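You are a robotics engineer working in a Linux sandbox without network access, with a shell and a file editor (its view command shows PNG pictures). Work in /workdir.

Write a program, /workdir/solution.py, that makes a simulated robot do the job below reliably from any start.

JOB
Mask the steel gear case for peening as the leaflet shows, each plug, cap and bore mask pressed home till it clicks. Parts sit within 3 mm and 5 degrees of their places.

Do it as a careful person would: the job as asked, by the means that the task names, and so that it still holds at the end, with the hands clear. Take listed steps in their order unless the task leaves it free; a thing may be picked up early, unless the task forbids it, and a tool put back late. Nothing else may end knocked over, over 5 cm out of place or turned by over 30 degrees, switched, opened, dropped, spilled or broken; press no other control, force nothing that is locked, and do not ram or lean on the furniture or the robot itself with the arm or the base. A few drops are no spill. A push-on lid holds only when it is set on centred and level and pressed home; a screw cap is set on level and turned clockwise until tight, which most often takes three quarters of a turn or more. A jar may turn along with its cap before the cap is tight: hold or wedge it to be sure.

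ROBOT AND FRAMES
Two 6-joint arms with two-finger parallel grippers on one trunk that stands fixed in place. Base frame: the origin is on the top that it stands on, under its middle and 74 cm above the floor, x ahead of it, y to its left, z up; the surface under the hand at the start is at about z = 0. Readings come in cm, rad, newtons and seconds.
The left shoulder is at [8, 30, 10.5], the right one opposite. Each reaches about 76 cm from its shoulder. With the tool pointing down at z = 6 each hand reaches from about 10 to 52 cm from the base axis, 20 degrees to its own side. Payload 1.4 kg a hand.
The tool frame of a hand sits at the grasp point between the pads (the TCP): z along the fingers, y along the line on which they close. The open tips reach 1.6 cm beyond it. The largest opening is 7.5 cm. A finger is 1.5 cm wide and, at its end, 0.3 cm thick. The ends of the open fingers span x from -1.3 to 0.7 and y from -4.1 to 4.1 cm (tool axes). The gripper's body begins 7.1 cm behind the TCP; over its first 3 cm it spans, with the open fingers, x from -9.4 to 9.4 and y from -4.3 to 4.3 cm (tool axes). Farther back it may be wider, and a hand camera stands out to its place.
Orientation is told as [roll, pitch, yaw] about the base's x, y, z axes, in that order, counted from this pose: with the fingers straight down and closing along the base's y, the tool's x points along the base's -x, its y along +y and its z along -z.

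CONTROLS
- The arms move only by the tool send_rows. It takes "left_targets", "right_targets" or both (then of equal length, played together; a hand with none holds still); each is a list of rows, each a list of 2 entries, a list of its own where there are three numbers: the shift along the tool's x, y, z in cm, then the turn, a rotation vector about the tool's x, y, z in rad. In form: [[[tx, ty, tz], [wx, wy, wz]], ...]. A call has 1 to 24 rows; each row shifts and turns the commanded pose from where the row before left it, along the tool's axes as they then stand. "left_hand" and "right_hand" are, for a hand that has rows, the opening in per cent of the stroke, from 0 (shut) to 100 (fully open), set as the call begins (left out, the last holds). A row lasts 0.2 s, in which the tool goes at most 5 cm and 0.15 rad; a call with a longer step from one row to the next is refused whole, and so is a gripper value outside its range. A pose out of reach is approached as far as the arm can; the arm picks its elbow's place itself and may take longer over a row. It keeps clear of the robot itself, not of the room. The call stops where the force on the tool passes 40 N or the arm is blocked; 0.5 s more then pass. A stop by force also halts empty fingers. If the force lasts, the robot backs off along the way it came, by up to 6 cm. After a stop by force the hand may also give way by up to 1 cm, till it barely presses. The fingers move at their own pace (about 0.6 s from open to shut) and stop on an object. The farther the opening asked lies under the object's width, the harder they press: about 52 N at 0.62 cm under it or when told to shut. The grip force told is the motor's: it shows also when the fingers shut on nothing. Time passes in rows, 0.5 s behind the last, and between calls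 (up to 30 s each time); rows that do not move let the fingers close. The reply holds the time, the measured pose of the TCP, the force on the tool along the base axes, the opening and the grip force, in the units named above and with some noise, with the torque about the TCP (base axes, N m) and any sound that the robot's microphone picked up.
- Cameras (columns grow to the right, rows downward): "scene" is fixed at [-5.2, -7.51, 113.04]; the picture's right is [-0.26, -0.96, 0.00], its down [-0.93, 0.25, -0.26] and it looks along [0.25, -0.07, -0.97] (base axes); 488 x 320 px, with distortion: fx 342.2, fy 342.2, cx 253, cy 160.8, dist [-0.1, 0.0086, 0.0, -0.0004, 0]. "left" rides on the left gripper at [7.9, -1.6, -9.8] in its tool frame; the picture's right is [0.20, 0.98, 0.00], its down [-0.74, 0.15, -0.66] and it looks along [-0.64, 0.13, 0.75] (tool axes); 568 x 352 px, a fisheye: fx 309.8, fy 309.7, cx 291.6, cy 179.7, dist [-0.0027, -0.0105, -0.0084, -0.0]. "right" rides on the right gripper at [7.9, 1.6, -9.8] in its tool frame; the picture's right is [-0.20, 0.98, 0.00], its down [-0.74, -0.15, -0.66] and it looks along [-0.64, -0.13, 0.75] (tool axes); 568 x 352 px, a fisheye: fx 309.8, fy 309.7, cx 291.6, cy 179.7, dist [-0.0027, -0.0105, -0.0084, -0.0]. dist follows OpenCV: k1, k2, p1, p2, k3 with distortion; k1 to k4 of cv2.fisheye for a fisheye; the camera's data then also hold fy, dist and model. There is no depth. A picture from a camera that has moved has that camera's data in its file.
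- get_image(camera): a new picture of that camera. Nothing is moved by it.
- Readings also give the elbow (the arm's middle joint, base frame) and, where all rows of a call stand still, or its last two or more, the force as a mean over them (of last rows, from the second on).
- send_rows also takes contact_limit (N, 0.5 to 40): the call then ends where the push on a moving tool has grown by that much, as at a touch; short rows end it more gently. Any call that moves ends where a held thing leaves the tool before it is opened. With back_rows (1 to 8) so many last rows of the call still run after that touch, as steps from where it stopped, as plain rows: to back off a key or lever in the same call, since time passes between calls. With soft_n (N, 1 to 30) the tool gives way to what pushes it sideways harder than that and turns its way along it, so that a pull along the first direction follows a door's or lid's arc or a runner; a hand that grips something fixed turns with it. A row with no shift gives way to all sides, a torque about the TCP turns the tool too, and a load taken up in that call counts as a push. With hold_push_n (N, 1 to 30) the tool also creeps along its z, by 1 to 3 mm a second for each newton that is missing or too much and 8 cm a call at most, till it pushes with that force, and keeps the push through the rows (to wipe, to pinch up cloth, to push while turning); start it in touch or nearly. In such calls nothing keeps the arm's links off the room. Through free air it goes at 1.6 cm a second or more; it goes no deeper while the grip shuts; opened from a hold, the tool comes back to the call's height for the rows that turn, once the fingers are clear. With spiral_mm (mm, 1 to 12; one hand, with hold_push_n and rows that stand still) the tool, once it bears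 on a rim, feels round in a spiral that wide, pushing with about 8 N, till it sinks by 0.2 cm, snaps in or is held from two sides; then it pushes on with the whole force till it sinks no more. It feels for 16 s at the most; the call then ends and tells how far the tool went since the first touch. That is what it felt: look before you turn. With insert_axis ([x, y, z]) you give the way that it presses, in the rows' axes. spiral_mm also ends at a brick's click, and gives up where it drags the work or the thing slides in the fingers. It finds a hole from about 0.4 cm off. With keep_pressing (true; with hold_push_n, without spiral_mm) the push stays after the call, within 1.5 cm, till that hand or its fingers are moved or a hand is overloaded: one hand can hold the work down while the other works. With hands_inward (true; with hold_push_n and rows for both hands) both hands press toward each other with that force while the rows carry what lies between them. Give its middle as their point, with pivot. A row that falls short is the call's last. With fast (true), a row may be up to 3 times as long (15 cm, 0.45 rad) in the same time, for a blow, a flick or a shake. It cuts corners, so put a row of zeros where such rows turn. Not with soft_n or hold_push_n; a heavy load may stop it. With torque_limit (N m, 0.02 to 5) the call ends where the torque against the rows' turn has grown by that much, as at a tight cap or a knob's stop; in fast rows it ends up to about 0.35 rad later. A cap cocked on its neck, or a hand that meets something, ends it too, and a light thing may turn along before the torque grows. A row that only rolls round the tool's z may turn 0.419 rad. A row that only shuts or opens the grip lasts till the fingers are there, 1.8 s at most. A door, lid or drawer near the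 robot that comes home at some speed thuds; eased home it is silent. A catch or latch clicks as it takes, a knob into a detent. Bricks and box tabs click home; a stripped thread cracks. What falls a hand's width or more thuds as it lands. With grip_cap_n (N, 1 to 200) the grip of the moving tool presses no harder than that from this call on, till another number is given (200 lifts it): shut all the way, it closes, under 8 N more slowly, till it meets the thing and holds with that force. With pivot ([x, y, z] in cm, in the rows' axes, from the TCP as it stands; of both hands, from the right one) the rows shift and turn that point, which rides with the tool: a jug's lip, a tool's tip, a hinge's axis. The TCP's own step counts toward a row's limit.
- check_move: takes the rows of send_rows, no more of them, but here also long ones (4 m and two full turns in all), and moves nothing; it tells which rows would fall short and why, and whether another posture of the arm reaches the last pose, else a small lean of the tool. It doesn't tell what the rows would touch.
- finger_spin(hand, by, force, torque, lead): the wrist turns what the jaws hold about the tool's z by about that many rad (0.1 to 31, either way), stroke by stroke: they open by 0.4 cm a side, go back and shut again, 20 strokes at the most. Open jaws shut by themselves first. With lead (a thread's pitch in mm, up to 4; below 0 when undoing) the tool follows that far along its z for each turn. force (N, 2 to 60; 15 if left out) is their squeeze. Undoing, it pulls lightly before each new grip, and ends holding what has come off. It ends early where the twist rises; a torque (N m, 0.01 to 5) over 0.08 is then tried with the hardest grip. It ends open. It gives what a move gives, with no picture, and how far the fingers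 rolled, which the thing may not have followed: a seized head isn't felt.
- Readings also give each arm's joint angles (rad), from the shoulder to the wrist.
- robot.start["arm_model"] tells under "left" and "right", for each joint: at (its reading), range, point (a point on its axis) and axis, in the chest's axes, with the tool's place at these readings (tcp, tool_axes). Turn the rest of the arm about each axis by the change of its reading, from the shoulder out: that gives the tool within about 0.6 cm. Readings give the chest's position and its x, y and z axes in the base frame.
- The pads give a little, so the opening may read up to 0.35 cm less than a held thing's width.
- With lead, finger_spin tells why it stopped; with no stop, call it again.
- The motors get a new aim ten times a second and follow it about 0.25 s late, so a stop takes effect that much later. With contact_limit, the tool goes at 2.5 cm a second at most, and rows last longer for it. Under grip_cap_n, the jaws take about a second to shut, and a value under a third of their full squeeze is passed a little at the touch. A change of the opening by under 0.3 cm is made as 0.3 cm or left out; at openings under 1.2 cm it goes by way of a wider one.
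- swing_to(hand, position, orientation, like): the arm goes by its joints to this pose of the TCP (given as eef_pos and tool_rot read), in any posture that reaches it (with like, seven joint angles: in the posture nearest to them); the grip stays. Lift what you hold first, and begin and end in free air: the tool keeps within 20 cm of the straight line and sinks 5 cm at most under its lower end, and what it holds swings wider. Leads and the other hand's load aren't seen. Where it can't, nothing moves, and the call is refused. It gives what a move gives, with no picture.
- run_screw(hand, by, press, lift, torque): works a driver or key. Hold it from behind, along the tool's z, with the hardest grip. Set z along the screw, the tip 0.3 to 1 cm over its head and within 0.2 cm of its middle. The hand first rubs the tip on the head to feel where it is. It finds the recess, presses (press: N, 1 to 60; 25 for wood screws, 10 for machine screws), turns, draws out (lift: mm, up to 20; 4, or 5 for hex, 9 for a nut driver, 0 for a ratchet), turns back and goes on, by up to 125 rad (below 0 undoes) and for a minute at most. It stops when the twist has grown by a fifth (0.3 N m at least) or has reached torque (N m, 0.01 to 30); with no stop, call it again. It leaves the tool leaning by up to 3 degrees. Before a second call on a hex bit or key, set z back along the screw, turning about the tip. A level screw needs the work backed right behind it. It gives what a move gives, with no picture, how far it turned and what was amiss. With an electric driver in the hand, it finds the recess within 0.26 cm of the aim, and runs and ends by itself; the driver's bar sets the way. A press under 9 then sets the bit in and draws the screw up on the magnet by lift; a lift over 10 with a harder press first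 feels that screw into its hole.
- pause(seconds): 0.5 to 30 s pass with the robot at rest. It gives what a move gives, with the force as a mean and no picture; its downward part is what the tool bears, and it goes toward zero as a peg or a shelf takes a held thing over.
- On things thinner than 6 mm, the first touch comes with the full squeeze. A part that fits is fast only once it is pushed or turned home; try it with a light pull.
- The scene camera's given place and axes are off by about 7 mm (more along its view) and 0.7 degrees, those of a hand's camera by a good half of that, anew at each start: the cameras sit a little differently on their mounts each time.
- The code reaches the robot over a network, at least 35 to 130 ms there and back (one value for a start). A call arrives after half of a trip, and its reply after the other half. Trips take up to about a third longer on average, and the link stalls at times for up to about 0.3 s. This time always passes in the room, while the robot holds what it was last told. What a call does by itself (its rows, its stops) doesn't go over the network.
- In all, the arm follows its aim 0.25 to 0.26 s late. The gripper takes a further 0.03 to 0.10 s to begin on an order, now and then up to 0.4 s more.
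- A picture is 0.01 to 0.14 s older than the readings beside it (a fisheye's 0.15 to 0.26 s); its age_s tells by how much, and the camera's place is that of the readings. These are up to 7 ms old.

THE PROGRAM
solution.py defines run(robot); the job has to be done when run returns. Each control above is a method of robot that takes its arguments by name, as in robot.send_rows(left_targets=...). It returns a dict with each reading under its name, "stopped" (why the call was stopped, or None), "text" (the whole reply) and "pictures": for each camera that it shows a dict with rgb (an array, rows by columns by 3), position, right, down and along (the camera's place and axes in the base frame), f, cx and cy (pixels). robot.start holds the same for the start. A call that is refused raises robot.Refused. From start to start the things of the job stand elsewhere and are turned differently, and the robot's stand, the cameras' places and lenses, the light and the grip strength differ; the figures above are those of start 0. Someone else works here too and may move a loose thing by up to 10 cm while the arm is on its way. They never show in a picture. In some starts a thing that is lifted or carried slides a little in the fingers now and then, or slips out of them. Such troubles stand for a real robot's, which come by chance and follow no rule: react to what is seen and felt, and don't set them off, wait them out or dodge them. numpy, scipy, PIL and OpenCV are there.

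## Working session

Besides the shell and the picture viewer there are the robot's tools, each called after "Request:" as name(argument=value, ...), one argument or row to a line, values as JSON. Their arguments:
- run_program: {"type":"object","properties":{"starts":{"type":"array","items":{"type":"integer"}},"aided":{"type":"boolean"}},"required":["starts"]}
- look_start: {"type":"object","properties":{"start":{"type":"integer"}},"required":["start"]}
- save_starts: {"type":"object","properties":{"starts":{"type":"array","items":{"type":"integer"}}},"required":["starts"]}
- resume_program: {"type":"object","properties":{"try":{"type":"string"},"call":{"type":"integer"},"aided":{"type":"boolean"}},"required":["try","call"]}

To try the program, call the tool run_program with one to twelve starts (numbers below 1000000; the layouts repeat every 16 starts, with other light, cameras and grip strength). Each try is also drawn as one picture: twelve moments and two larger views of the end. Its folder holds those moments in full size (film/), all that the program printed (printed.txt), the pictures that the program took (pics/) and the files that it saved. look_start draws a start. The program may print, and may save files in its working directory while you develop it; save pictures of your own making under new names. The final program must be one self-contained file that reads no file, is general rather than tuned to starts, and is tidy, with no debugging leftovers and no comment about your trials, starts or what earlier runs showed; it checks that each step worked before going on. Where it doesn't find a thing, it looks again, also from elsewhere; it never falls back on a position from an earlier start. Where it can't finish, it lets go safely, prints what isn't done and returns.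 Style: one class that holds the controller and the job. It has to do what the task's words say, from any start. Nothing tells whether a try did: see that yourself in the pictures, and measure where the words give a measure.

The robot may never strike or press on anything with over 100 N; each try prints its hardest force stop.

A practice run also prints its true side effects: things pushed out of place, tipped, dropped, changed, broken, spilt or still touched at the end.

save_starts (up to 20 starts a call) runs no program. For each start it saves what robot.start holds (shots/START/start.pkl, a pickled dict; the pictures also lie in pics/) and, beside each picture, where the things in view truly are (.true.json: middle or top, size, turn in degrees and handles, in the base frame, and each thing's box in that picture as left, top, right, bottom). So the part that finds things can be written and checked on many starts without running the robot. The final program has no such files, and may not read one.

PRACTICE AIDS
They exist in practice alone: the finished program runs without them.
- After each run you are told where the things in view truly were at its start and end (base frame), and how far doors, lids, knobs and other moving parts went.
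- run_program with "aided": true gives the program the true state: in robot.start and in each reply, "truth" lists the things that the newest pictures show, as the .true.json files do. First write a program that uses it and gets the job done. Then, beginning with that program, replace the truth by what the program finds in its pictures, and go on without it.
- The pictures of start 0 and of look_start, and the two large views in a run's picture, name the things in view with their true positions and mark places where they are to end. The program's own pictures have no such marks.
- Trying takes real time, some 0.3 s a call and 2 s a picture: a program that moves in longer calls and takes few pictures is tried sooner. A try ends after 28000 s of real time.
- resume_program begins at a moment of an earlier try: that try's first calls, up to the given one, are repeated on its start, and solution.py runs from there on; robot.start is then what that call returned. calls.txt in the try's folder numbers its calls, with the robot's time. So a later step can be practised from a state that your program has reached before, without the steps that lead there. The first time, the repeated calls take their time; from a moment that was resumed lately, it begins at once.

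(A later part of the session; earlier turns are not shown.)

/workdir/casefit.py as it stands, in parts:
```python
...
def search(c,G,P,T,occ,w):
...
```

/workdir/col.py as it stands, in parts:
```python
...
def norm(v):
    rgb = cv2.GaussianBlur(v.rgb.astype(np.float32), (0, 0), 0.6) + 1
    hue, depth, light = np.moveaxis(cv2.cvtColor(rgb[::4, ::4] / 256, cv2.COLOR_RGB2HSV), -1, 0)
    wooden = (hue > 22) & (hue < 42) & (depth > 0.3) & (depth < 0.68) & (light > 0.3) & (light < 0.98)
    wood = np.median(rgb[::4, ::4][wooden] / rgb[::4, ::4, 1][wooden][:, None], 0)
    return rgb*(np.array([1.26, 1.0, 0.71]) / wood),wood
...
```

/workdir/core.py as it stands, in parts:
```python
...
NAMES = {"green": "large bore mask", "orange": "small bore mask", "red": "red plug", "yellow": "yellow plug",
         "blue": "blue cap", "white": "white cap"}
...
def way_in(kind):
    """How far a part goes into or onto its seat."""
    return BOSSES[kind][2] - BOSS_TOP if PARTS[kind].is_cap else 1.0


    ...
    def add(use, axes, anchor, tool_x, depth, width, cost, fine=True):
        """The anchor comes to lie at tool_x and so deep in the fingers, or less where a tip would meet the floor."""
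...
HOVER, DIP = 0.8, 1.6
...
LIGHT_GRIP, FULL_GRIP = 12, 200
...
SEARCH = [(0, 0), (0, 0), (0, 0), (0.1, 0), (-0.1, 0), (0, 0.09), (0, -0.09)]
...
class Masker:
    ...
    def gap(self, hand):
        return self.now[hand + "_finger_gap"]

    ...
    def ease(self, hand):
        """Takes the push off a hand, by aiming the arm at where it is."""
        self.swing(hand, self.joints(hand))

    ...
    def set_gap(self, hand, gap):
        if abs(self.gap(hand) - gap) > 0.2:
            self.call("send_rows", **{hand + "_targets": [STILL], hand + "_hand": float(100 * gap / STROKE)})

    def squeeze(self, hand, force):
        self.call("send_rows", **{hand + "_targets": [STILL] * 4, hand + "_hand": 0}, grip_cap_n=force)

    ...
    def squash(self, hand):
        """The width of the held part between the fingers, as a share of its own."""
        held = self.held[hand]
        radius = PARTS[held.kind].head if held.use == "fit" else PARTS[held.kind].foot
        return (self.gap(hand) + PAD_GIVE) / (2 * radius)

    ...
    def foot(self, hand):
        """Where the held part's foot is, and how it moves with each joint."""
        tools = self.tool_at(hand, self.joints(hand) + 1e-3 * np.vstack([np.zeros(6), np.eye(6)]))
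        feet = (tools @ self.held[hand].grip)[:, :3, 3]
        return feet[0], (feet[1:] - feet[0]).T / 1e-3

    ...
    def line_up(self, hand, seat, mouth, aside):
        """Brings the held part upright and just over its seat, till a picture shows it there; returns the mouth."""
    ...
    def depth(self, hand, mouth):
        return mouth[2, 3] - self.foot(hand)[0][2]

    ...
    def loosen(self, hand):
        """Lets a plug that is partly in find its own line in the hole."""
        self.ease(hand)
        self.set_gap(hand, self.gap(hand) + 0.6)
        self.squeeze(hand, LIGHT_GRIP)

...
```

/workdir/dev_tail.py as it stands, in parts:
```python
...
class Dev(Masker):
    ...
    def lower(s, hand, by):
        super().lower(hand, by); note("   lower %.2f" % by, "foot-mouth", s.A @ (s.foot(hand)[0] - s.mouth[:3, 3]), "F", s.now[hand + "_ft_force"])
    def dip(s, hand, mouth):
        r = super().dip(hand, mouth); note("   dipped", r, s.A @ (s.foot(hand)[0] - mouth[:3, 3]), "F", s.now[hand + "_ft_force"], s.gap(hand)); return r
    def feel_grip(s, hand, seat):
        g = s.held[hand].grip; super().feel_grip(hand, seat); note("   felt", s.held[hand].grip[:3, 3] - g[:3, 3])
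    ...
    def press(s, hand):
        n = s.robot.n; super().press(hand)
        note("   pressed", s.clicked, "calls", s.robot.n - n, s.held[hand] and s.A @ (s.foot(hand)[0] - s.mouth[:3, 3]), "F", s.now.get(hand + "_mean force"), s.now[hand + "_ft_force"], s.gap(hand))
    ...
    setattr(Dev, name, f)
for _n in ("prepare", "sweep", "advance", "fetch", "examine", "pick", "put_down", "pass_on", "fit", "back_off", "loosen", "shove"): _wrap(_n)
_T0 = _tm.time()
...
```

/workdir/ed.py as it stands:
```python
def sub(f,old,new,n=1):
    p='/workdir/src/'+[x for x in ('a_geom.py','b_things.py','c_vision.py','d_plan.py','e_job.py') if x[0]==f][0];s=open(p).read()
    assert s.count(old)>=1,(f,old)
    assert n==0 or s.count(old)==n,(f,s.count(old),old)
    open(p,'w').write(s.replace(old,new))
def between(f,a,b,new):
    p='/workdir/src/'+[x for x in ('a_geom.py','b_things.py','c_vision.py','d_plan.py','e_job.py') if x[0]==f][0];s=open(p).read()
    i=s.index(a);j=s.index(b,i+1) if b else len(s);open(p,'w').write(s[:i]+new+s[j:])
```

View /workdir/runs/020_start75/film.png

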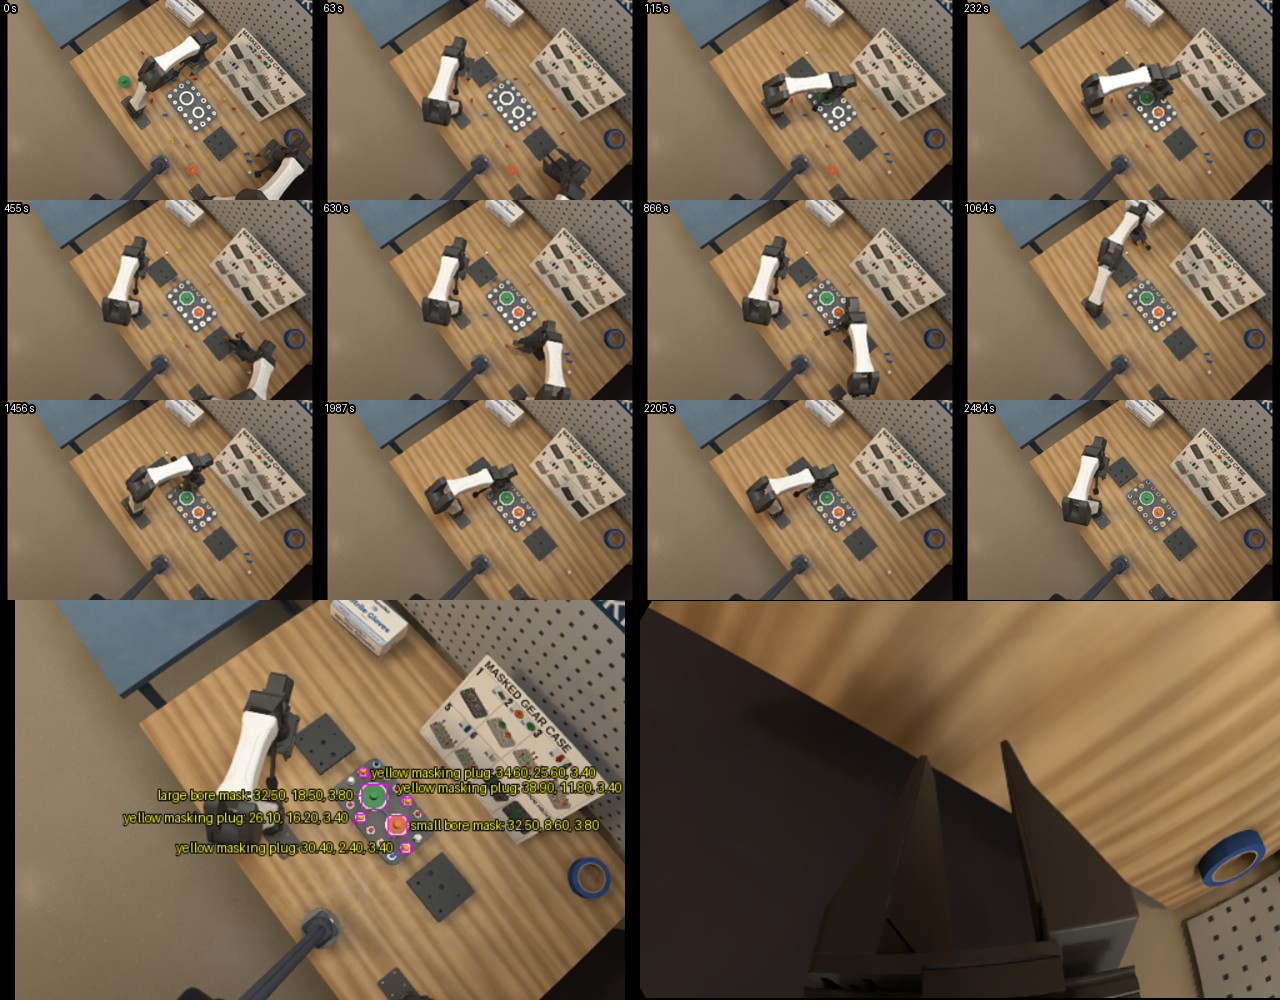

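```bash
cd /workdir && sed -n 907,976p runs/020_start75/notes.txt | cut -c1-170; sed -n 1037,1056p runs/020_start75/notes.txt | cut -c1-170;  sed -n 1141,1187p runs/020_start75/notes.txt | grep -v trim | cut -c1-170 | (head -14; echo ...; tail -12); ls runs/020_start75/pics | tail -5
```

```text
[1268 t=1629 real=2585] pick ('white', array([40.22, 46.78,  0.85]))
   plan left fit 2.9 z [ 0.07 -0.21 -0.98] asks 2 foot [ 0.22 -0.02  2.13] axis [-0.19  0.01 -0.98]
   track 1275 white 0.15 share 0.96 hits 55 sq 1.00 moved [ 0.04 -0.   -0.06] turn 5 mid [40.26 46.78  0.8 ] tilt 7
   evidence 1.6 axis [-0.05  0.11  0.99]
   track 1275 white 0.1 share 0.92 hits 54 sq 1.00 moved [ 0.03 -0.04 -0.04] turn 1 mid [40.24 46.81  0.86] tilt 1
   plan left fit 2.9 z [ 0.07 -0.21 -0.98] asks 2 foot [ 0.24 -0.01  2.12] axis [-0.21  0.   -0.98]
   settle 0 [-0.04  0.11 -0.02]
   shut left 1.2 8.6 [0.28 0.   1.86]
[1281 t=1641 real=2601] fit left
   case 1284 left share 0.75 hits 139 off [-0.06 -0.06 -0.01  0.05 -0.   -0.25]
   track 1284 white 0.03 share 0.70 hits 21 sq 0.82 moved [-0.01 -0.02 -0.02] turn 0 mid [30.08 25.76  7.33] tilt 0
   track 1284 white 0.15 share 0.73 hits 22 sq 0.82 moved [ 0.05 -0.01 -0.09] turn 0 mid [30.14 25.77  7.27] tilt 0
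   track 1284 white 0.15 share 0.82 hits 23 sq 0.82 moved [0.12 0.05 0.17] turn 0 mid [30.29 25.82  7.13] tilt 0
   track 1284 white 0.15 share 0.56 hits 24 sq 0.82 moved [-0.21 -0.04 -0.22] turn 0 mid [30.05 25.73  6.35] tilt 1
   held foot [0.13 0.05 2.12] axis [-0.21 -0.   -0.98]
   mouth 1284 foot-mouth [-0.3   0.06  2.13] way 0.137 tilt [-0.4   0.29]
   trim 4 0.128 -> 0.056
   case 1291 left share 0.78 hits 133 off [-0.03 -0.07 -0.03 -0.05 -0.1  -0.3 ]
   track 1291 white 0.03 share 0.94 hits 34 sq 1.00 moved [-0.01  0.02 -0.  ] turn 0 mid [30.1  25.79  5.83] tilt 2
   held foot [0.14 0.07 2.12] axis [-0.21 -0.   -0.98]
   mouth 1291 foot-mouth [-0.12  0.04  0.88] way 0.109 tilt [2.14 0.04]
   trim 4 0.109 -> 0.131
   case 1297 left share 0.76 hits 126 off [-0.03 -0.06 -0.02 -0.08 -0.17 -0.24]
   track 1297 white 0.03 share 0.89 hits 32 sq 1.00 moved [-0.01  0.01  0.  ] turn 0 mid [30.3  25.76  5.89] tilt 3
   held foot [0.15 0.06 2.11] axis [-0.22 -0.   -0.98]
   mouth 1297 foot-mouth [-0.34 -0.01  0.93] way 0.137 tilt [2.36 0.06]
   trim 1 0.137 -> 0.024
   case 1300 left share 0.77 hits 121 off [-0.   -0.01 -0.   -0.09 -0.04 -0.13]
   track 1300 white 0.03 share 0.97 hits 35 sq 1.00 moved [-0.01  0.01 -0.  ] turn 0 mid [30.16 25.71  5.88] tilt 2
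   held foot [0.15 0.06 2.11] axis [-0.21 -0.   -0.98]
   mouth 1300 foot-mouth [-0.19 -0.11  0.9 ] way 0.067 tilt [2.18 0.3 ]
   trim 2 0.067 -> 0.014
   case 1304 left share 0.75 hits 123 off [ 0.   -0.03 -0.03  0.03 -0.01 -0.16]
   track 1304 white 0.03 share 0.97 hits 35 sq 1.00 moved [-0.01  0.01  0.  ] turn 0 mid [30.18 25.76  5.89] tilt 2
   held foot [0.15 0.06 2.11] axis [-0.21 -0.   -0.98]
   mouth 1304 foot-mouth [-0.2  -0.03  0.91] way 0.019 tilt [2.15 0.07]
   lower 2.51 foot-mouth [ 0.31  0.04 -0.76] F [-0.7, 0.2, 7.4]
   dipped True [ 0.31  0.04 -0.76] F [-0.7, 0.2, 7.4] 1.56
   reply 1311 send_rows stopped in row 2 (left hand): the force on the tool passed its limit at 42 N (the readings are from after the stop); the commanded pose is now the
   pressed False calls 6 [-0.04  0.08 -1.51] F None [-1.1, 0.1, 4.9] 1.48
   lower -2.23 foot-mouth [-0.62 -0.08  0.72] F [-2.0, 0.5, -2.5]
   trim 3 0.147 -> 0.007
   case 1320 left share 0.79 hits 121 off [ 0.02 -0.03 -0.    0.05 -0.1  -0.14]
   track 1320 white 0.03 share 0.85 hits 29 sq 1.00 moved [0.17 0.01 0.2 ] turn 0 mid [30.33 25.76  5.84] tilt 2
   held foot [-0.08  0.05  1.96] axis [-0.21 -0.   -0.98]
   mouth 1320 foot-mouth [-0.33 -0.04  0.84] way 0.139 tilt [1.37 0.75]
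   trim 4 0.139 -> 0.031
   case 1326 left share 0.78 hits 130 off [-0.01 -0.04 -0.03 -0.15 -0.09 -0.23]
   track 1326 white 0.03 share 0.79 hits 27 sq 1.00 moved [0.17 0.02 0.19] turn 0 mid [30.16 25.79  5.8 ] tilt 2
   track 1326 white 0.15 share 0.76 hits 26 sq 1.00 moved [0.28 0.03 0.08] turn 0 mid [30.28 25.8   5.68] tilt 2
   track 1326 white 0.15 share 0.65 hits 24 sq 1.00 moved [0.   0.08 0.1 ] turn 0 mid [30.09 25.84  5.32] tilt 1
   track 1326 white 0.15 share 0.43 hits 19 sq 1.00 moved [ 0.14 -0.01  0.01] turn 0 mid [30.31 25.74  4.84] tilt 2
   held foot [-0.08  0.06  1.97] axis [-0.2   0.   -0.98]
   mouth 1326 foot-mouth [-0.17 -0.01  0.86] way 0.036 tilt [1.34 0.84]
   lower 2.46 foot-mouth [ 0.16  0.09 -0.56] F [-1.4, -0.4, 5.2]
   dipped True [ 0.08  0.02 -0.7 ] F [-0.6, 0.8, 2.7] 1.52
   reply 1334 send_rows stopped in row 2 (left hand): the force on the tool passed its limit at 42 N (the readings are from after the stop); the commanded pose is now the
   pressed False calls 6 [-0.21  0.07 -1.24] F None [-1.3, -1.0, 4.5] 1.41
   lower -2.00 foot-mouth [-0.69 -0.06  0.78] F [2.2, -0.3, -0.3]
   trim 3 0.111 -> 0.038
   case 1343 left share 0.83 hits 129 off [-0.02 -0.05 -0.03  0.04 -0.09 -0.26]
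   track 1343 white 0.03 share 0.57 hits 17 sq 0.98 moved [ 0.22 -0.    0.25] turn 0 mid [30.15 25.76  5.51] tilt 1
   track 1343 white 0.15 share 0.60 hits 18 sq 0.98 moved [0.24 0.02 0.24] turn 0 mid [30.16 25.78  5.5 ] tilt 1
   track 1343 white 0.15 share 0.47 hits 15 sq 0.98 moved [0.15 0.07 0.15] turn 0 mid [30.16 25.83  5.02] tilt 1
   track 1343 white 0.15 share 0.47 hits 23 sq 0.98 moved [-0.14 -0.07 -0.18] turn 0 mid [29.97 25.7   4.3 ] tilt 1
   held foot [-0.14  0.04  1.92] axis [-0.21 -0.   -0.98]
   mouth 1343 foot-mouth [-0.16 -0.01  0.54] way 0.033 tilt [ 0.83 -0.36]
   lower 2.14 foot-mouth [ 0.16  0.06 -0.62] F [-1.7, 0.9, 6.3]
   dipped True [ 0.02  0.06 -0.64] F [-0.3, 0.7, 6.1] 1.46
   reply 1351 send_rows stopped in row 2 (left hand): the force on the tool passed its limit at 42 N (the readings are from after the stop); the commanded pose is now the
[1434 t=1972 real=3238] fit left
   case 1437 left share 0.74 hits 172 off [ 0.01 -0.07 -0.05 -0.12  0.02 -0.18]
   track 1437 white 0.03 share 0.87 hits 26 sq 0.97 moved [ 0.22 -0.05  0.25] turn 0 mid [30.   25.86  7.55] tilt 0
   held foot [-0.14  0.07  1.92] axis [-0.21  0.   -0.98]
   mouth 1437 foot-mouth [0.07 0.08 2.62] way 0.479 tilt [ 0.01 -0.19]
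   trim 4 0.064 -> 0.152
   case 1444 left share 0.72 hits 154 off [ 0.   -0.09 -0.03 -0.04 -0.16 -0.25]
   track 1444 white 0.03 share 0.90 hits 26 sq 0.97 moved [ 0.21 -0.05  0.26] turn 0 mid [30.36 25.69  5.97] tilt 3
   held foot [-0.14  0.07  1.92] axis [-0.21  0.   -0.98]
   mouth 1444 foot-mouth [-0.37  0.08  1.01] way 0.158 tilt [ 2.79 -0.48]
   trim 4 0.158 -> 0.030
   case 1450 left share 0.72 hits 163 off [-0.01 -0.06 -0.05 -0.05 -0.08 -0.3 ]
   track 1450 white 0.03 share 0.90 hits 26 sq 0.97 moved [ 0.21 -0.05  0.26] turn 0 mid [30.25 25.69  5.96] tilt 3
   held foot [-0.14  0.07  1.92] axis [-0.21  0.   -0.98]
   mouth 1450 foot-mouth [-0.27  0.01  1.02] way 0.050 tilt [ 2.71 -0.3 ]
   lower 2.62 foot-mouth [ 0.07  0.03 -0.6 ] F [-1.5, 0.3, 8.8]
   dipped True [-0.23  0.11 -1.15] F [0.2, -0.2, 3.0] 1.44
   reply 1458 send_rows stopped in row 2 (left hand): the force on the tool passed its limit at 42 N (the readings are from after the stop); the commanded pose is now the
   pressed False calls 6 [-0.29  0.03 -1.21] F None [-1.0, 1.1, 4.4] 1.39
   lower -1.97 foot-mouth [-0.63  0.09  0.62] F [0.3, -0.3, -1.3]
[1586 t=2288 real=3866] pick ('white', array([16. ,  8. ,  0.9]))
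   plan left fit 2.9 z [-0.21 -0.07 -0.98] asks 2 foot [0.26 0.   2.12] axis [-0.22 -0.   -0.98]
   track 1591 white 0.15 share 0.93 hits 56 sq 1.00 moved [ 0.2   0.25 -0.2 ] turn 2 mid [16.2   8.25  0.7 ] tilt 2
   evidence 2.0 axis [0.02 0.02 1.  ]
   track 1591 white 0.1 share 0.87 hits 52 sq 1.00 moved [-0.04 -0.03 -0.06] turn 1 mid [16.31  8.31  0.84] tilt 1
   plan left fit 2.9 z [-0.21 -0.07 -0.98] asks 2 foot [0.24 0.   2.13] axis [-0.21 -0.   -0.98]
   settle 1 [-0.05 -0.08  0.06]
   shut left 1.1 9.9 [0.45 0.   2.09]
[1598 t=2297 real=3879] fit left
   case 1603 left share 0.82 hits 145 off [ 0.02  0.01  0.   -0.   -0.03 -0.13]
   track 1603 white 0.03 share 0.81 hits 22 sq 0.76 moved [0.13 0.03 0.14] turn 0 mid [30.01 25.78  7.54] tilt 0
   track 1603 white 0.15 share 0.82 hits 23 sq 0.76 moved [0.22 0.05 0.05] turn 0 mid [30.1  25.81  7.44] tilt 0
   track 1603 white 0.15 share 0.50 hits 17 sq 0.76 moved [0.09 0.04 0.04] turn 0 mid [30.05 25.8   7.05] tilt 0
   track 1603 white 0.15 share 0.50 hits 22 sq 0.76 moved [-0.09 -0.03 -0.05] turn 0 mid [29.95 25.72  6.57] tilt 0
...
983_left.png
987_left.json
987_left.png
994_left.json
994_left.png
```

```bash
cd /workdir && cat rep.py; cat mont.py | head -30; cat tv.py | head -40
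```

```text
"""replay helper: views of a logged run with its final calibration"""
import pickle,sys,os
from core import *
np.set_printoptions(precision=2,suppress=True,linewidth=200)
def load(d):
    log,tv,st=pickle.load(open(f'/workdir/runs/{d}/log.pkl','rb'))
    m=Masker(SimpleNamespace(start=log[0][2]))
    for k in ('errors','case','case_fits','finger_fits'): setattr(m,k,st[k])
    m.log,m.tv,m.st=log,tv,st
    if len(m.errors["left"])<20:
        m.errors={h:USUAL_ERRORS for h in SIDE};m.reckon();m.reckon()
    return m
def pics(m): return [i for i,(n,k,r) in enumerate(m.log) if n=='get_image']
def view(m,i):
    cam=m.log[i][1]['camera'];j=i
    while m.log[j][0]=='get_image' or isinstance(m.log[j][2],str): j-=1
    m.now=m.log[j][2]
    v=make_view(m.log[i][2]['pictures'][cam]);v.camera,v.readings,v.n=cam,{h:(m.joints(h),m.gap(h)) for h in SIDE},i
    add_colours(v);return m.place_camera(v)
def crop(v,c,r=24,z=4,img=None):
    img=v.rgb if img is None else img
    M=np.array([[z,0,-z*(c[0]-r)],[0,z,-z*(c[1]-r)]],float)
    return cv2.warpAffine(img,M,(2*r*z,2*r*z),flags=cv2.INTER_CUBIC),M
def sheet(ims,cols,out='/workdir/tmp/a.png'):
    ims=list(ims);ims+=[0*ims[0]]*(-len(ims)%cols)
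    cv2.imwrite(out,np.vstack([np.hstack(ims[i:i+cols]) for i in range(0,len(ims),cols)])[...,::-1])
def label(im,t): return cv2.putText(np.ascontiguousarray(im),t,(2,12),0,.42,(255,0,255),1)
import sys,cv2,numpy as np
def mont(ims,cols,out,scale=1,labels=None):
    ims=[cv2.imread(i) if isinstance(i,str) else i for i in ims]
    if scale!=1: ims=[cv2.resize(i,None,fx=scale,fy=scale,interpolation=cv2.INTER_CUBIC if scale>1 else cv2.INTER_AREA) for i in ims]
    h=max(i.shape[0] for i in ims);w=max(i.shape[1] for i in ims)
    rows=-(-len(ims)//cols); o=np.zeros((rows*h,cols*w,3),np.uint8)
    for k,i in enumerate(ims):
        o[k//cols*h:k//cols*h+i.shape[0],k%cols*w:k%cols*w+i.shape[1]]=i
        if labels: cv2.putText(o,str(labels[k]),(k%cols*w+3,k//cols*h+14),0,0.45,(255,0,255),1)
    cv2.imwrite(out,o)
if __name__=='__main__':
    fs=sys.argv[4:]
    mont(fs,int(sys.argv[2]),sys.argv[1],float(sys.argv[3]),[f.split('/')[-1][:-4] for f in fs])
"""tv.py run sel... : draws tracked parts (blue = guess, magenta = fit); sel = kind or call numbers"""
from rep import *
def draw(m,rec,r=None,z=None,S=300):
    n,kind,vp,guess,fit,share,hands,spread,span,sq=rec
    v=view(m,n);v.pose=vp;v.hands=hands
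    c=project(v,middle(guess if fit is None else fit,kind));d=np.linalg.norm(middle(guess,kind)-vp[:3,3])
    r=int(310/d*max(PARTS[kind].radius*1.35,2.0));z=S/(2*r)
    M=np.array([[z,0,-z*(c[0]-r)],[0,z,-z*(c[1]-r)]],float);im=cv2.warpAffine(v.rgb,M,(S,S),flags=cv2.INTER_CUBIC)
    for P,col in((guess,(0,255,255)),(fit,(255,0,255))):
        if P is None: continue
        pts,_=outline(v,np.linalg.inv(vp)@P,PARTS[kind].shape,sq)
        for u in project(v,carry(P,pts))@M[:,:2].T+M[:,2]: cv2.circle(im,tuple(int(round(x)) for x in u),1 if col[0] else 0,col,-1)
    return label(im,f'{n} {kind} {share or 0:.2f}')
if __name__=='__main__':
    ims=[]
    for a in sys.argv[1:]:
        if os.path.isdir('runs/'+a): m=load(a);continue
        R=[r for r in m.tv if r[1]==a or str(r[0])==a];best={}
        for r in R:
            if r[0] not in best or (r[5] or 0)>(best[r[0]][5] or 0): best[r[0]]=r
        ims+=[draw(m,r) for r in best.values()]
    sheet(ims[:25],5)
```

```bash
cd /workdir && python3 tv.py 020_start75 1275 1284 1291 1304 1320 1326 1343 1437 1450 1591 1603 $(sed -n 1149,1187p runs/020_start75/notes.txt | grep -o "track 16[0-9][0-9]" | awk '{print $2}' | uniq | tail -4); sed -n 1158,1187p runs/020_start75/notes.txt | grep "held\|mouth\|lower\|dipped\|pressed" | cut -c1-140
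```

```text
   held foot [0.29 0.02 1.99] axis [-0.21 -0.   -0.98]
   mouth 1610 foot-mouth [-0.21  0.09  0.9 ] way 0.126 tilt [ 2.51 -0.08]
   held foot [0.29 0.02 1.99] axis [-0.21 -0.   -0.98]
   mouth 1616 foot-mouth [-0.33 -0.05  0.92] way 0.123 tilt [2.7  0.39]
   held foot [0.29 0.02 1.99] axis [-0.21 -0.   -0.98]
   mouth 1622 foot-mouth [-0.11 -0.01  0.93] way 0.110 tilt [2.36 0.37]
   held foot [0.29 0.02 1.99] axis [-0.21 -0.   -0.98]
   mouth 1628 foot-mouth [-0.17 -0.08  0.94] way 0.062 tilt [2.43 0.44]
   held foot [0.29 0.02 1.99] axis [-0.21  0.   -0.98]
   mouth 1634 foot-mouth [-0.11 -0.01  0.93] way 0.107 tilt [2.37 0.29]
   lower 2.53 foot-mouth [ 0.05 -0.02 -1.06] F [-0.9, 0.5, 3.3]
   dipped True [ 0.05 -0.02 -1.06] F [-0.9, 0.5, 3.3] 1.44
   pressed True calls 2 [ 0.04 -0.01 -1.28] F [-1.15, 0.33, 15.16] [-1.5, 0.4, 18.2] 1.39
```

View /workdir/tmp/a.png

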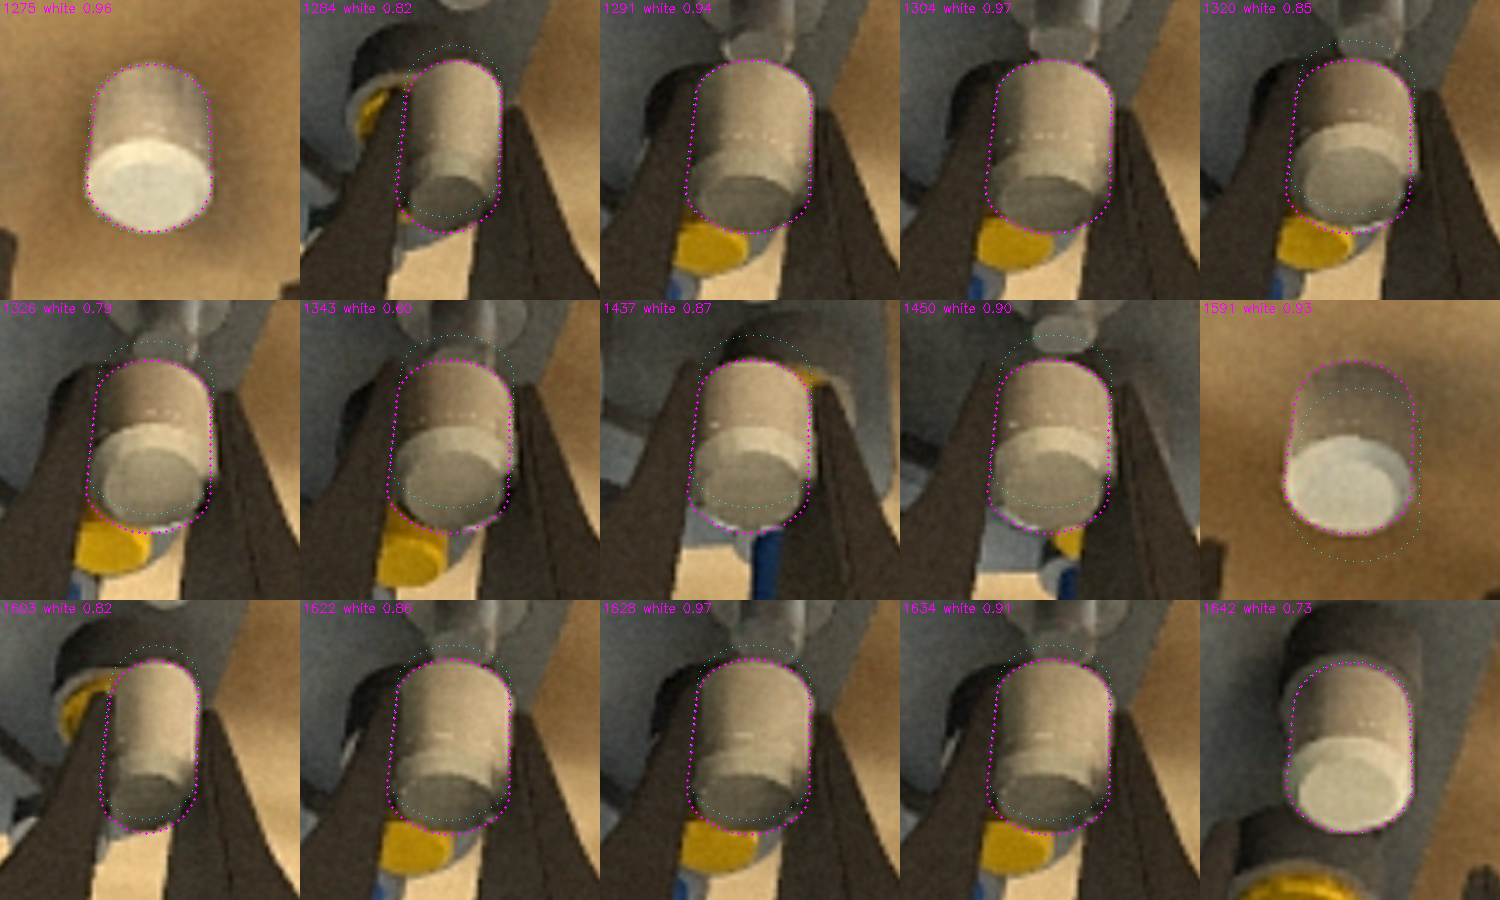

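```bash
cd /workdir && python3 - <<'P'
import glob,re
for f in sorted(glob.glob('runs/01[6-9]_*/notes.txt')+glob.glob('runs/02*/notes.txt')):
    kind=None;L=open(f).read().split('\n');out=[]
    for i,l in enumerate(L):
        m=re.search(r'\] fetch (\w+)',l)
        if m: kind=m.group(1)
        if 'dipped' in l: d=l
        if '] loosen' in l and out: out.append('      loosen')
        if 'pressed False' in l or ('pressed True' in l and out and out[-1][-1]!='.'):
            g=lambda s:re.search(r'\[(.*?)\]',s).group(1)
            out.append(f"   {kind} dip {g(d)} -> {l.split()[1]} calls {l.split()[3]} {g(l)} gap {l.split()[-1]}"+('.' if 'True' in l else ''))
    if out and '020_start75' not in f: print(f.split('/')[1]);print('\n'.join(out[:14]))
P
grep -n "^\[\|^!!\|pressed\|dipped\|reply\|seated\|felt\|held" runs/020_start69/notes.txt | sed -n '/examine (.white/,$p' | cut -c1-150 | uniq -f1 | head -70
```

```text
016_start22
   red dip  0.07  0.09 -0.92 -> False calls 6  0.08  0.06 -0.83 gap 1.02
   red dip  0.14  0.09 -0.89 -> False calls 6  0.12  0.05 -0.84 gap 1.02
   red dip  0.1   0.14 -0.84 -> False calls 6  0.1   0.09 -0.81 gap 1.02
   red dip  0.13  0.11 -0.83 -> False calls 6  0.1   0.1  -0.79 gap 1.02
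   red dip  0.13  0.18 -0.81 -> False calls 6  0.17  0.14 -0.75 gap 1.02
   red dip  0.21  0.15 -0.81 -> False calls 6  0.22  0.13 -0.75 gap 1.02
   red dip  0.21  0.11 -0.79 -> False calls 6  0.25  0.15 -0.75 gap 1.02
   red dip -0.02  0.02 -1.04 -> True calls 1  0.01  0.05 -1.08 gap 1.05.
016_start26
   white dip -0.18  0.06 -0.53 -> False calls 7 -0.06  0.01 -0.75 gap 1.49
   white dip -0.12  0.08 -0.57 -> False calls 7  0.11  0.   -0.99 gap 1.49
   white dip  0.05  0.01 -0.79 -> False calls 7  0.07 -0.01 -0.94 gap 1.49
   white dip  0.05 -0.03 -0.83 -> False calls 7  0.09 -0.12 -0.99 gap 1.49
   white dip -0.01  0.05 -0.81 -> False calls 7  0.06 -0.05 -0.98 gap 1.49
   white dip  0.04  0.06 -0.8  -> False calls 7  0.12 -0.14 -1.   gap 1.49
   white dip -0.01  0.04 -0.84 -> False calls 7  0.04 -0.08 -0.94 gap 1.49
   white dip -0.    0.03 -0.97 -> False calls 7  0.01 -0.01 -1.05 gap 1.49
   white dip -0.01  0.06 -0.78 -> False calls 7  0.03 -0.05 -1.04 gap 1.49
   white dip -0.01 -0.01 -0.87 -> False calls 7  0.08 -0.14 -1.09 gap 1.45
   white dip  0.01  0.02 -0.79 -> False calls 7  0.05 -0.04 -1.08 gap 1.45
   white dip  0.04 -0.02 -0.83 -> False calls 7  0.08 -0.12 -1.1  gap 1.45
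   white dip  0.06 -0.   -0.85 -> False calls 7  0.08 -0.08 -1.1  gap 1.42
   white dip -0.07  0.07 -0.88 -> False calls 7  0.01 -0.06 -1.12 gap 1.42
016_start27
   blue dip -0.14 -0.12 -0.73 -> False calls 8  0.33 -0.16 -2.98 gap 1.18
   blue dip  0.15  0.04 -1.1  -> True calls 3  0.29  0.19 -2.06 gap 1.19.
016_start29
   blue dip  0.1   0.08 -0.75 -> False calls 7  0.5   0.12 -1.44 gap 1.25
   blue dip  0.22  0.03 -1.48 -> True calls 2  0.09  0.05 -1.96 gap 1.25.
018_start37
   white dip -0.04  0.04 -0.71 -> False calls 7  0.04  0.12 -1.01 gap 1.5
   white dip -0.04  0.02 -1.02 -> True calls 7  0.03  0.06 -1.17 gap 1.5.
018_start44
   white dip -0.89 -0.02 -0.68 -> False calls 5 -1.92 -0.04 -2.26 gap 1.38
   white dip -0.55 -0.09 -0.64 -> False calls 3 -1.95 -0.15 -2.19 gap 1.4
   white dip  0.09  0.07 -0.93 -> True calls 2  0.15  0.01 -1.13 gap 1.4.
019_start38
   red dip  0.05  0.11 -0.95 -> False calls 6  0.06  0.11 -0.87 gap 1.04
      loosen
   red dip  0.07  0.16 -0.9  -> False calls 6  0.1   0.12 -0.89 gap 1.04
   red dip -0.04  0.09 -1.   -> True calls 2 -0.04  0.01 -1.15 gap 1.03.
019_start52
   blue dip  0.09  0.07 -0.69 -> False calls 1  0.12 -0.01 -0.69 gap 0.7
   blue dip -0.09  0.11 -1.55 -> True calls 2 -0.11  0.07 -2.11 gap 1.18.
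019_start57
   white dip -0.06 -0.03 -1.08 -> False calls 7  0.01 -0.   -1.06 gap 1.4
   white dip -0.11  0.01 -1.19 -> False calls 6 -0.14 -0.02 -1.19 gap 1.4
   white dip -0.08 -0.03 -1.15 -> True calls 2 -0.1  -0.01 -1.31 gap 1.4.
020_start69
   blue dip -0.14  0.04 -0.58 -> False calls 1 -0.15  0.04 -0.58 gap 0.73
   blue dip -0.06  0.04 -1.57 -> True calls 2 -0.03  0.03 -2.21 gap 1.19.
   white dip -0.18  0.01 -1.29 -> False calls 7 -0.16 -0.03 -1.26 gap 1.4
   white dip -0.17 -0.02 -1.15 -> True calls 3 -0.17 -0.04 -1.57 gap 1.4.
020_start77
   blue dip  0.04 -0.09 -1.12 -> False calls 1 -0.01 -0.09 -1.24 gap 0.68
   blue dip  0.05 -0.02 -0.51 -> True calls 6 -0.27 -0.01 -2.69 gap 1.18.
1010:[1303 t=1700 real=2764] examine ('white', array([44.93, -2.93,  1.6 ]))
1017:[1307 t=1703 real=2768] pick ('white', array([44.99, -2.75,  0.86]))
1025:[1320 t=1715 real=2781] fit right
1029:   held foot [-0.05 -0.01  2.  ] axis [-0.2  -0.   -0.98]
1036:   held foot [-0.22 -0.06  2.24] axis [-0.2  -0.   -0.98]
1041:   held foot [-0.22 -0.05  2.24] axis [-0.2  -0.   -0.98]
1049:   held foot [-0.22 -0.05  2.24] axis [-0.2   0.   -0.98]
1052:   dipped False [ 0.08  0.03 -0.4 ] F [1.4, -1.3, 9.4] 1.12
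1058:   held foot [-0.24 -0.05  2.21] axis [-0.2  -0.   -0.98]
1059:   felt [ 0.2   0.04 -0.35]
1066:   held foot [-0.2  -0.07  2.19] axis [-0.2   0.01 -0.98]
1071:   held foot [-0.21 -0.06  2.19] axis [-0.2   0.01 -0.98]
1074:   dipped False [ 0.01  0.05 -0.4 ] F [-0.3, 0.1, 8.7] 1.12
1077:   held foot [-0.2  -0.07  2.17] axis [-0.2   0.01 -0.98]
1078:   felt [ 0.18  0.02 -0.28]
1086:   held foot [-0.13 -0.06  2.08] axis [-0.2   0.01 -0.98]
1091:   held foot [-0.14 -0.04  2.08] axis [-0.19  0.01 -0.98]
1094:   dipped False [-0.09 -0.02 -0.35] F [0.6, 0.2, 6.3] 1.12
1097:   held foot [-0.14 -0.05  2.08] axis [-0.2   0.01 -0.98]
1098:   felt [ 0.18  0.02 -0.27]
1106:   held foot [-0.18 -0.03  2.12] axis [-0.2   0.02 -0.98]
1114:   held foot [-0.16 -0.07  2.12] axis [-0.2   0.02 -0.98]
1117:   dipped False [ 0.09  0.02 -0.31] F [1.4, -0.1, 10.4] 1.12
1123:   held foot [-0.2  -0.04  2.11] axis [-0.19  0.01 -0.98]
1124:   felt [ 0.09  0.05 -0.21]
1132:   held foot [-0.16 -0.05  2.08] axis [-0.19  0.01 -0.98]
1137:   held foot [-0.18 -0.04  2.08] axis [-0.18  0.01 -0.98]
1140:   dipped True [-0.18  0.01 -1.29] F [1.1, 0.8, 3.1] 1.44
1141:   reply 1410 send_rows stopped in row 2 (right hand): the force on the tool passed its limit at 41 N (the readings are from after the stop); the
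1142:   pressed False calls 7 [-0.16 -0.03 -1.26] F None [0.5, 0.8, 4.6] 1.4
1147:   held foot [-0.17 -0.06  2.08] axis [-0.18  0.01 -0.98]
1150:   dipped True [-0.17 -0.02 -1.15] F [0.7, -0.1, 1.1] 1.44
1151:   reply 1424 send_rows None ['heard: snap']
1152:   pressed True calls 3 [-0.17 -0.04 -1.57] F [-0.83, 0.78, 23.88] [-1.2, 1.2, 26.9] 1.4
1153:   reply 1425 swing_to None ['heard: pop']
1158:   held foot [-0.16 -0.04  2.09] axis [-0.18  0.01 -0.98]
1163:   held foot [-0.15 -0.06  2.09] axis [-0.19  0.   -0.98]
1166:   dipped True [-0.16 -0.06 -1.18] F [2.7, -0.1, 1.0] 1.44
1167:   reply 1444 send_rows None ['heard: snap']
1168:   pressed True calls 2 [-0.2  -0.05 -1.39] F [1.48, 0.1, 12.52] [1.1, 0.3, 15.3] 1.44
1169:   reply 1445 swing_to None ['heard: pop']
1171:!! the white cap does not go into its seat
1172:[1447 t=1984 real=3263] back_off
1173:[1448 t=1985 real=3265] fit right
1176:   held foot [-0.15 -0.05  2.1 ] axis [-0.18  0.01 -0.98]
1181:   held foot [-0.14 -0.05  2.09] axis [-0.19  0.01 -0.98]
1184:   dipped True [-0.1  -0.   -1.22] F [0.1, 0.9, 2.0] 1.47
1185:   reply 1459 send_rows None ['heard: snap']
1186:   pressed True calls 2 [-0.18 -0.02 -1.41] F [1.09, -0.18, 12.87] [0.5, 0.5, 16.0] 1.4
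1188:   seated True 14 17
1189:[1464 t=2008 real=3310] fetch white
1190:[1464 t=2008 real=3310] examine ('white', array([ 19.3, -40.4,   1.6]))
1197:[1469 t=2012 real=3316] pick ('white', array([ 19.23, -40.3 ,   0.85]))
1205:[1483 t=2024 real=3334] fit right
1211:   held foot [0.14 0.02 2.  ] axis [-0.21  0.   -0.98]
1216:   held foot [0.14 0.   2.02] axis [-0.2  -0.   -0.98]
1221:   held foot [0.14 0.01 2.02] axis [-0.2   0.   -0.98]
1224:   dipped True [ 0.04 -0.04 -1.05] F [-2.0, -0.8, 4.2] 1.44
1225:   reply 1500 send_rows None ['heard: snap']
1226:   pressed True calls 2 [ 0.06  0.04 -1.21] F [-0.4, -0.44, 14.98] [-1.5, -1.0, 19.0] 1.4
1228:   seated True 15 18
```

```bash
cd /workdir && grep -c "heard: pop" runs/01[6-9]_*/notes.txt runs/02*/notes.txt | grep -v ":0"; for s in 64 71 76; do echo == $s; grep -B14 -A3 "^!!" runs/020_start$s/notes.txt | grep -v "trim\|back_off" | cut -c1-150 | head -64; done
```

```text
runs/016_start27/notes.txt:1
runs/020_start69/notes.txt:2
== 64
   seated True 4 3
[246 t=318 real=524] fetch red
[246 t=318 real=524] examine ('red', array([ 14.94, -19.96,   0.8 ]))
   track 251 red 0.15 share 1.00 hits 62 sq 1.00 moved [ 0.03 -0.   -0.01] turn 5 mid [ 15.21 -20.19   0.76] tilt 97
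   track 251 red 0.15 share 0.80 hits 49 sq 1.00 moved [ 0.01 -0.04 -0.02] turn 12 mid [ 15.25 -20.28   1.07] tilt 60
   track 251 red 0.15 share 0.65 hits 35 sq 1.00 moved [-0.    0.03 -0.06] turn 11 mid [ 15.17 -20.17   1.24] tilt 121
   track 251 red 0.15 share 0.33 hits 13 sq 1.00 moved [0.06 0.04 0.02] turn 8 mid [ 15.19 -20.08   1.42] tilt 8
   track 251 red 0.1 share 1.00 hits 62 sq 1.00 moved [-0.    0.   -0.01] turn 0 mid [ 15.21 -20.19   0.76] tilt 97
[251 t=322 real=532] pick ('red', array([ 15.21, -20.19,   0.76]))
   plan right move 2.5 z [ 0.07 -0.1  -0.99] asks 2 foot [2.33 0.   1.02] axis [-1. -0. -0.]
   track 256 red 0.15 share 0.99 hits 67 sq 1.00 moved [-0.02  0.02 -0.06] turn 1 mid [ 15.19 -20.17   0.7 ] tilt 97
   track 256 red 0.1 share 0.99 hits 67 sq 1.00 moved [-0.01  0.02 -0.05] turn 0 mid [ 15.19 -20.18   0.72] tilt 97
   plan right move 2.5 z [ 0.07 -0.1  -0.99] asks 2 foot [ 2.33 -0.    1.02] axis [-1. -0. -0.]
   shut right 0.08 0.3 None
!! the right hand shut on nothing
[262 t=331 real=543] fetch red
[262 t=331 real=543] examine ('red', array([ 32.34, -70.72,   0.8 ]))
--
   settle 0 [ 0.03 -0.05 -0.01]
   shut left 0.55 12.5 [-0.09  0.    0.93]
[374 t=445 real=725] pass_on left
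   track 377 red 0.03 share 0.83 hits 60 sq 1.00 moved [-0.04  0.15  0.  ] turn 1 mid [29.73 10.67  7.01] tilt 56
   track 377 red 0.15 share 0.83 hits 60 sq 1.00 moved [-0.04  0.15 -0.01] turn 1 mid [29.72 10.67  6.99] tilt 56
   track 377 red 0.15 share 0.85 hits 60 sq 1.00 moved [-0.02  0.38  0.17] turn 1 mid [29.71 10.68  6.84] tilt 56
   track 377 red 0.15 share 0.75 hits 43 sq 1.00 moved [-0.06  0.51  0.2 ] turn 1 mid [29.64 10.6   6.54] tilt 56
   track 377 red 0.15 share 0.82 hits 59 sq 1.00 moved [-0.04  0.15 -0.02] turn 2 mid [29.73 10.67  6.99] tilt 57
   track 377 red 0.15 share 0.82 hits 58 sq 1.00 moved [-0.01  0.46  0.1 ] turn 14 mid [29.7  10.66  6.83] tilt 59
   track 377 red 0.15 share 0.85 hits 61 sq 1.00 moved [-0.11 -0.24 -0.15] turn 18 mid [29.73 10.67  7.02] tilt 57
   held foot [-0.21  0.05  0.84] axis [1.   0.01 0.  ]
   track 383 red 0.25 share 0.91 hits 42 sq 1.00 moved [-0.1   0.06 -0.32] turn 1 mid [29.61 10.71  6.7 ] tilt 57
   settle 1 [ 0.05 -0.02  0.02]
   shut right 2.73 0.0 None
!! the right hand caught the red plug askew
[388 t=460 real=752] pass_on left
   track 394 red 0.03 share 0.85 hits 61 sq 1.00 moved [-0.03  0.15 -0.  ] turn 1 mid [29.82 10.69  7.19] tilt 56
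== 71
   plan right move 4.24 z [-0.09  0.03 -1.  ] asks 2 foot [ 0.48 -1.32  1.05] axis [-0.34  0.94  0.03]
   shut right 2.7 9.7 [ 0.44 -1.48  0.94]
[362 t=436 real=675] put_down right
   reply 367 send_rows stopped in row 1 (right hand): the force on the tool changed by as much as was asked; the commanded pose now lies on the row's 
[369 t=443 real=686] fetch red
[369 t=443 real=686] pick ('red', array([26.  , 18.  ,  0.77]))
   plan left pass 2.5 z [ 0.04  0.12 -0.99] asks 5 foot [-0.08  0.    0.9 ] axis [ 1. -0. -0.]
   track 378 red 0.15 share 0.98 hits 65 sq 1.00 moved [ 0.18 -0.49 -0.04] turn 4 mid [26.18 17.51  0.73] tilt 98
   track 378 red 0.1 share 0.98 hits 65 sq 1.00 moved [-0.   -0.02  0.04] turn 0 mid [26.17 17.47  0.81] tilt 97
   plan left pass 2.5 z [ 0.05  0.11 -0.99] asks 2 foot [-0.08  0.    0.9 ] axis [1. 0. 0.]
   settle 0 [-0.03 -0.08 -0.02]
   shut left 0.53 16.3 [-0.06  0.    0.89]
[384 t=456 real=705] pass_on left
   reply 385 swing_to stopped (left hand): the held thing left the tool; the commanded pose is now the measured one ['stopped (left hand): the held th
!! the red plug slipped out of the left hand
[385 t=458 real=707] fetch red
[385 t=458 real=707] examine ('red', array([ 44.69, -53.04,   0.8 ]))
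== 76
   track 712 yellow 0.15 share 0.87 hits 73 sq 1.00 moved [-0.03 -0.08 -0.01] turn 2 mid [15.97 -6.08  1.02] tilt 102
   track 712 yellow 0.1 share 0.90 hits 76 sq 1.00 moved [-0.   -0.01 -0.01] turn 0 mid [15.96 -6.08  1.01] tilt 103
   plan left pass 3.1 z [-0.12 -0.22 -0.97] asks 2 foot [-0.05  0.    0.92] axis [ 1.    0.   -0.03]
   settle 0 [ 0.01 -0.02 -0.  ]
   shut left 1.03 22.7 [-0.1   0.    0.74]
[718 t=840 real=1288] pass_on left
   track 722 yellow 0.03 share 0.95 hits 90 sq 0.95 moved [0.05 0.06 0.01] turn 0 mid [34.51  4.72  6.79] tilt 55
   held foot [-0.16 -0.02  0.69] axis [ 1.    0.   -0.03]
   track 729 yellow 0.25 share 0.91 hits 51 sq 0.95 moved [-0.1   0.07 -0.33] turn 1 mid [34.4   4.81  6.47] tilt 56
   settle 3 [-0.02  0.22 -0.01]
   shut right 1.37 15.0 [ 0.46 -0.    3.19]
[736 t=858 real=1320] fit right
   reply 737 swing_to None ['heard: thud']
   reply 738 swing_to stopped (right hand): the held thing left the tool; the commanded pose is now the measured one ['stopped (right hand): the held 
!! the yellow plug slipped out of the right hand
[738 t=860 real=1323] fetch yellow
[738 t=860 real=1323] examine ('yellow', array([ 44.94, -12.43,   1.1 ]))
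--
   track 1239 blue 0.1 share 0.89 hits 57 sq 1.00 moved [-0.01  0.02 -0.06] turn 1 mid [ 40.82 -46.54   1.13] tilt 65
   plan right move 3.81 z [-0.03 -0.42 -0.91] asks 2 foot [0.98 0.84 1.52] axis [-0.76 -0.65 -0.09]
   track 1246 blue 0.15 share 0.64 hits 45 sq 1.00 moved [-0.18  0.09 -0.32] turn 9 mid [ 40.64 -46.45   0.81] tilt 73
   track 1246 blue 0.15 share 0.80 hits 51 sq 1.00 moved [-0.13  0.13 -0.13] turn 5 mid [ 40.9  -46.85   0.55] tilt 90
   track 1246 blue 0.15 share 0.67 hits 34 sq 1.00 moved [ 0.07 -0.11  0.01] turn 15 mid [ 40.76 -46.55   1.3 ] tilt 117
   track 1246 blue 0.15 share 0.59 hits 29 sq 1.00 moved [ 0.08 -0.12  0.14] turn 9 mid [ 40.71 -46.47   1.51] tilt 57
   track 1246 blue 0.15 share 0.45 hits 24 sq 1.00 moved [ 0.01 -0.16  0.08] turn 5 mid [ 39.88 -45.24   2.96] tilt 128
   evidence 3.3 axis [ 0.57 -0.82  0.  ]
   track 1246 blue 0.1 share 0.80 hits 51 sq 1.00 moved [ 0.   -0.01 -0.02] turn 0 mid [ 40.84 -46.75   0.66] tilt 90
   plan right move 2.26 z [ 0.  0. -1.] asks 2 foot [ 1.3  -0.    0.93] axis [-1.  0.  0.]
   track 1252 blue 0.15 share 0.93 hits 67 sq 1.00 moved [ 0.05  0.09 -0.02] turn 2 mid [ 40.88 -46.66   0.63] tilt 93
   evidence 2.2 axis [ 0.57 -0.82 -0.04]
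   track 1252 blue 0.1 share 0.93 hits 67 sq 1.00 moved [ 0.   -0.01 -0.04] turn 0 mid [ 40.88 -46.65   0.64] tilt 90
   plan right move 2.26 z [ 0.  0. -1.] asks 2 foot [1.3  0.   0.93] axis [-1.  0.  0.]
!! the fingers do not get down to a blue cap
[1258 t=1494 real=2361] fetch blue
[1258 t=1494 real=2361] examine ('blue', array([21.95,  9.14,  0.68]))
```

```bash
cd /workdir && cat > p2.py <<'P'
from ed import *
between('e','''    def loosen(self, hand):''','''    def feel_grip(''','''    def press_home(self, hand, mouth):
        """Presses the part. If it is well in but does not click, lets it find its own line there and presses again."""
        self.press(hand)
        off = self.foot(hand)[0] - mouth[:3, 3]
        if (not self.clicked and self.squash(hand) >= 0.75 and np.linalg.norm(off[:2]) < 0.45
                and -off[2] > 0.65 * way_in(self.held[hand].kind)):
            self.ease(hand)
            self.set_gap(hand, self.gap(hand) + 0.6)
            self.squeeze(hand, LIGHT_GRIP)
            self.press(hand)

''')
between('e','''        for aside in SEARCH:
            mouth = self.line_up''','''        self.filled.add(seat)''','''        for aside in SEARCH:
            mouth = self.line_up(hand, seat, mouth, aside)
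            entered = self.dip(hand, mouth)
            if entered and not self.clicked:
                self.press_home(hand, mouth)
                presses += 1
            if not self.clicked and (not entered or self.squash(hand) < 0.75):
                self.feel_grip(hand, seat)
            self.ease(hand)
            if not self.clicked:
                self.lower(hand, -HOVER - self.depth(hand, mouth))
            if self.clicked:
                break
            self.squeeze(hand, LIGHT_GRIP)
            if presses == 3:
                break
        if not self.clicked:
            raise RuntimeError(f"the {NAMES[kind]} does not go into its seat")
''')
P
python3 p2.py; sed -i 's/"loosen", "shove"/"press_home", "shove"/' dev_tail.py; ls *.py | tr '\n' ' ' | head -c 300; grep -l "resume\|log.pkl" x*.py w*.py z*.py exp_tail.py e?.py 2>/dev/null; sed -n 1300,1320p runs/020_start75/calls.txt | cut -c1-140; wc -l runs/020_start75/calls.txt
```

```text
aik.py an2.py ba.py ba2.py ba3.py ba4.py base_exp.py cal1.py cal2.py cam.py casefit.py cm.py cm2.py cmdlog.py col.py core.py dat.py dev_tail.py dims.py dips.py e1.py e2.py e3.py e4.py e5.py e6.py e7.py e8.py ed.py exp_tail.py findcase.py fing.py fing2.py hard.py hard2.py hard3.py kin.py mock.py montexp_tail.py
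1300 1691.5 s pause
1301 1691.5 s get_image
1302 1695.2 s send_rows
1303 1696.6 s send_rows
1304 1698.2 s send_rows
1305 1699.7 s send_rows
1306 1702.3 s send_rows
1307 1703.3 s send_rows
1308 1704.3 s send_rows
1309 1705.1 s swing_to
1310 1708.5 s send_rows
1311 1709.9 s send_rows
1312 1710.8 s send_rows
1313 1714.5 s send_rows
1314 1718.3 s send_rows
1315 1722.1 s send_rows
1316 1723.2 s pause
1317 1723.2 s get_image
1318 1727.1 s send_rows
1319 1730.9 s send_rows
1320 1734.7 s send_rows
1708 runs/020_start75/calls.txt
```

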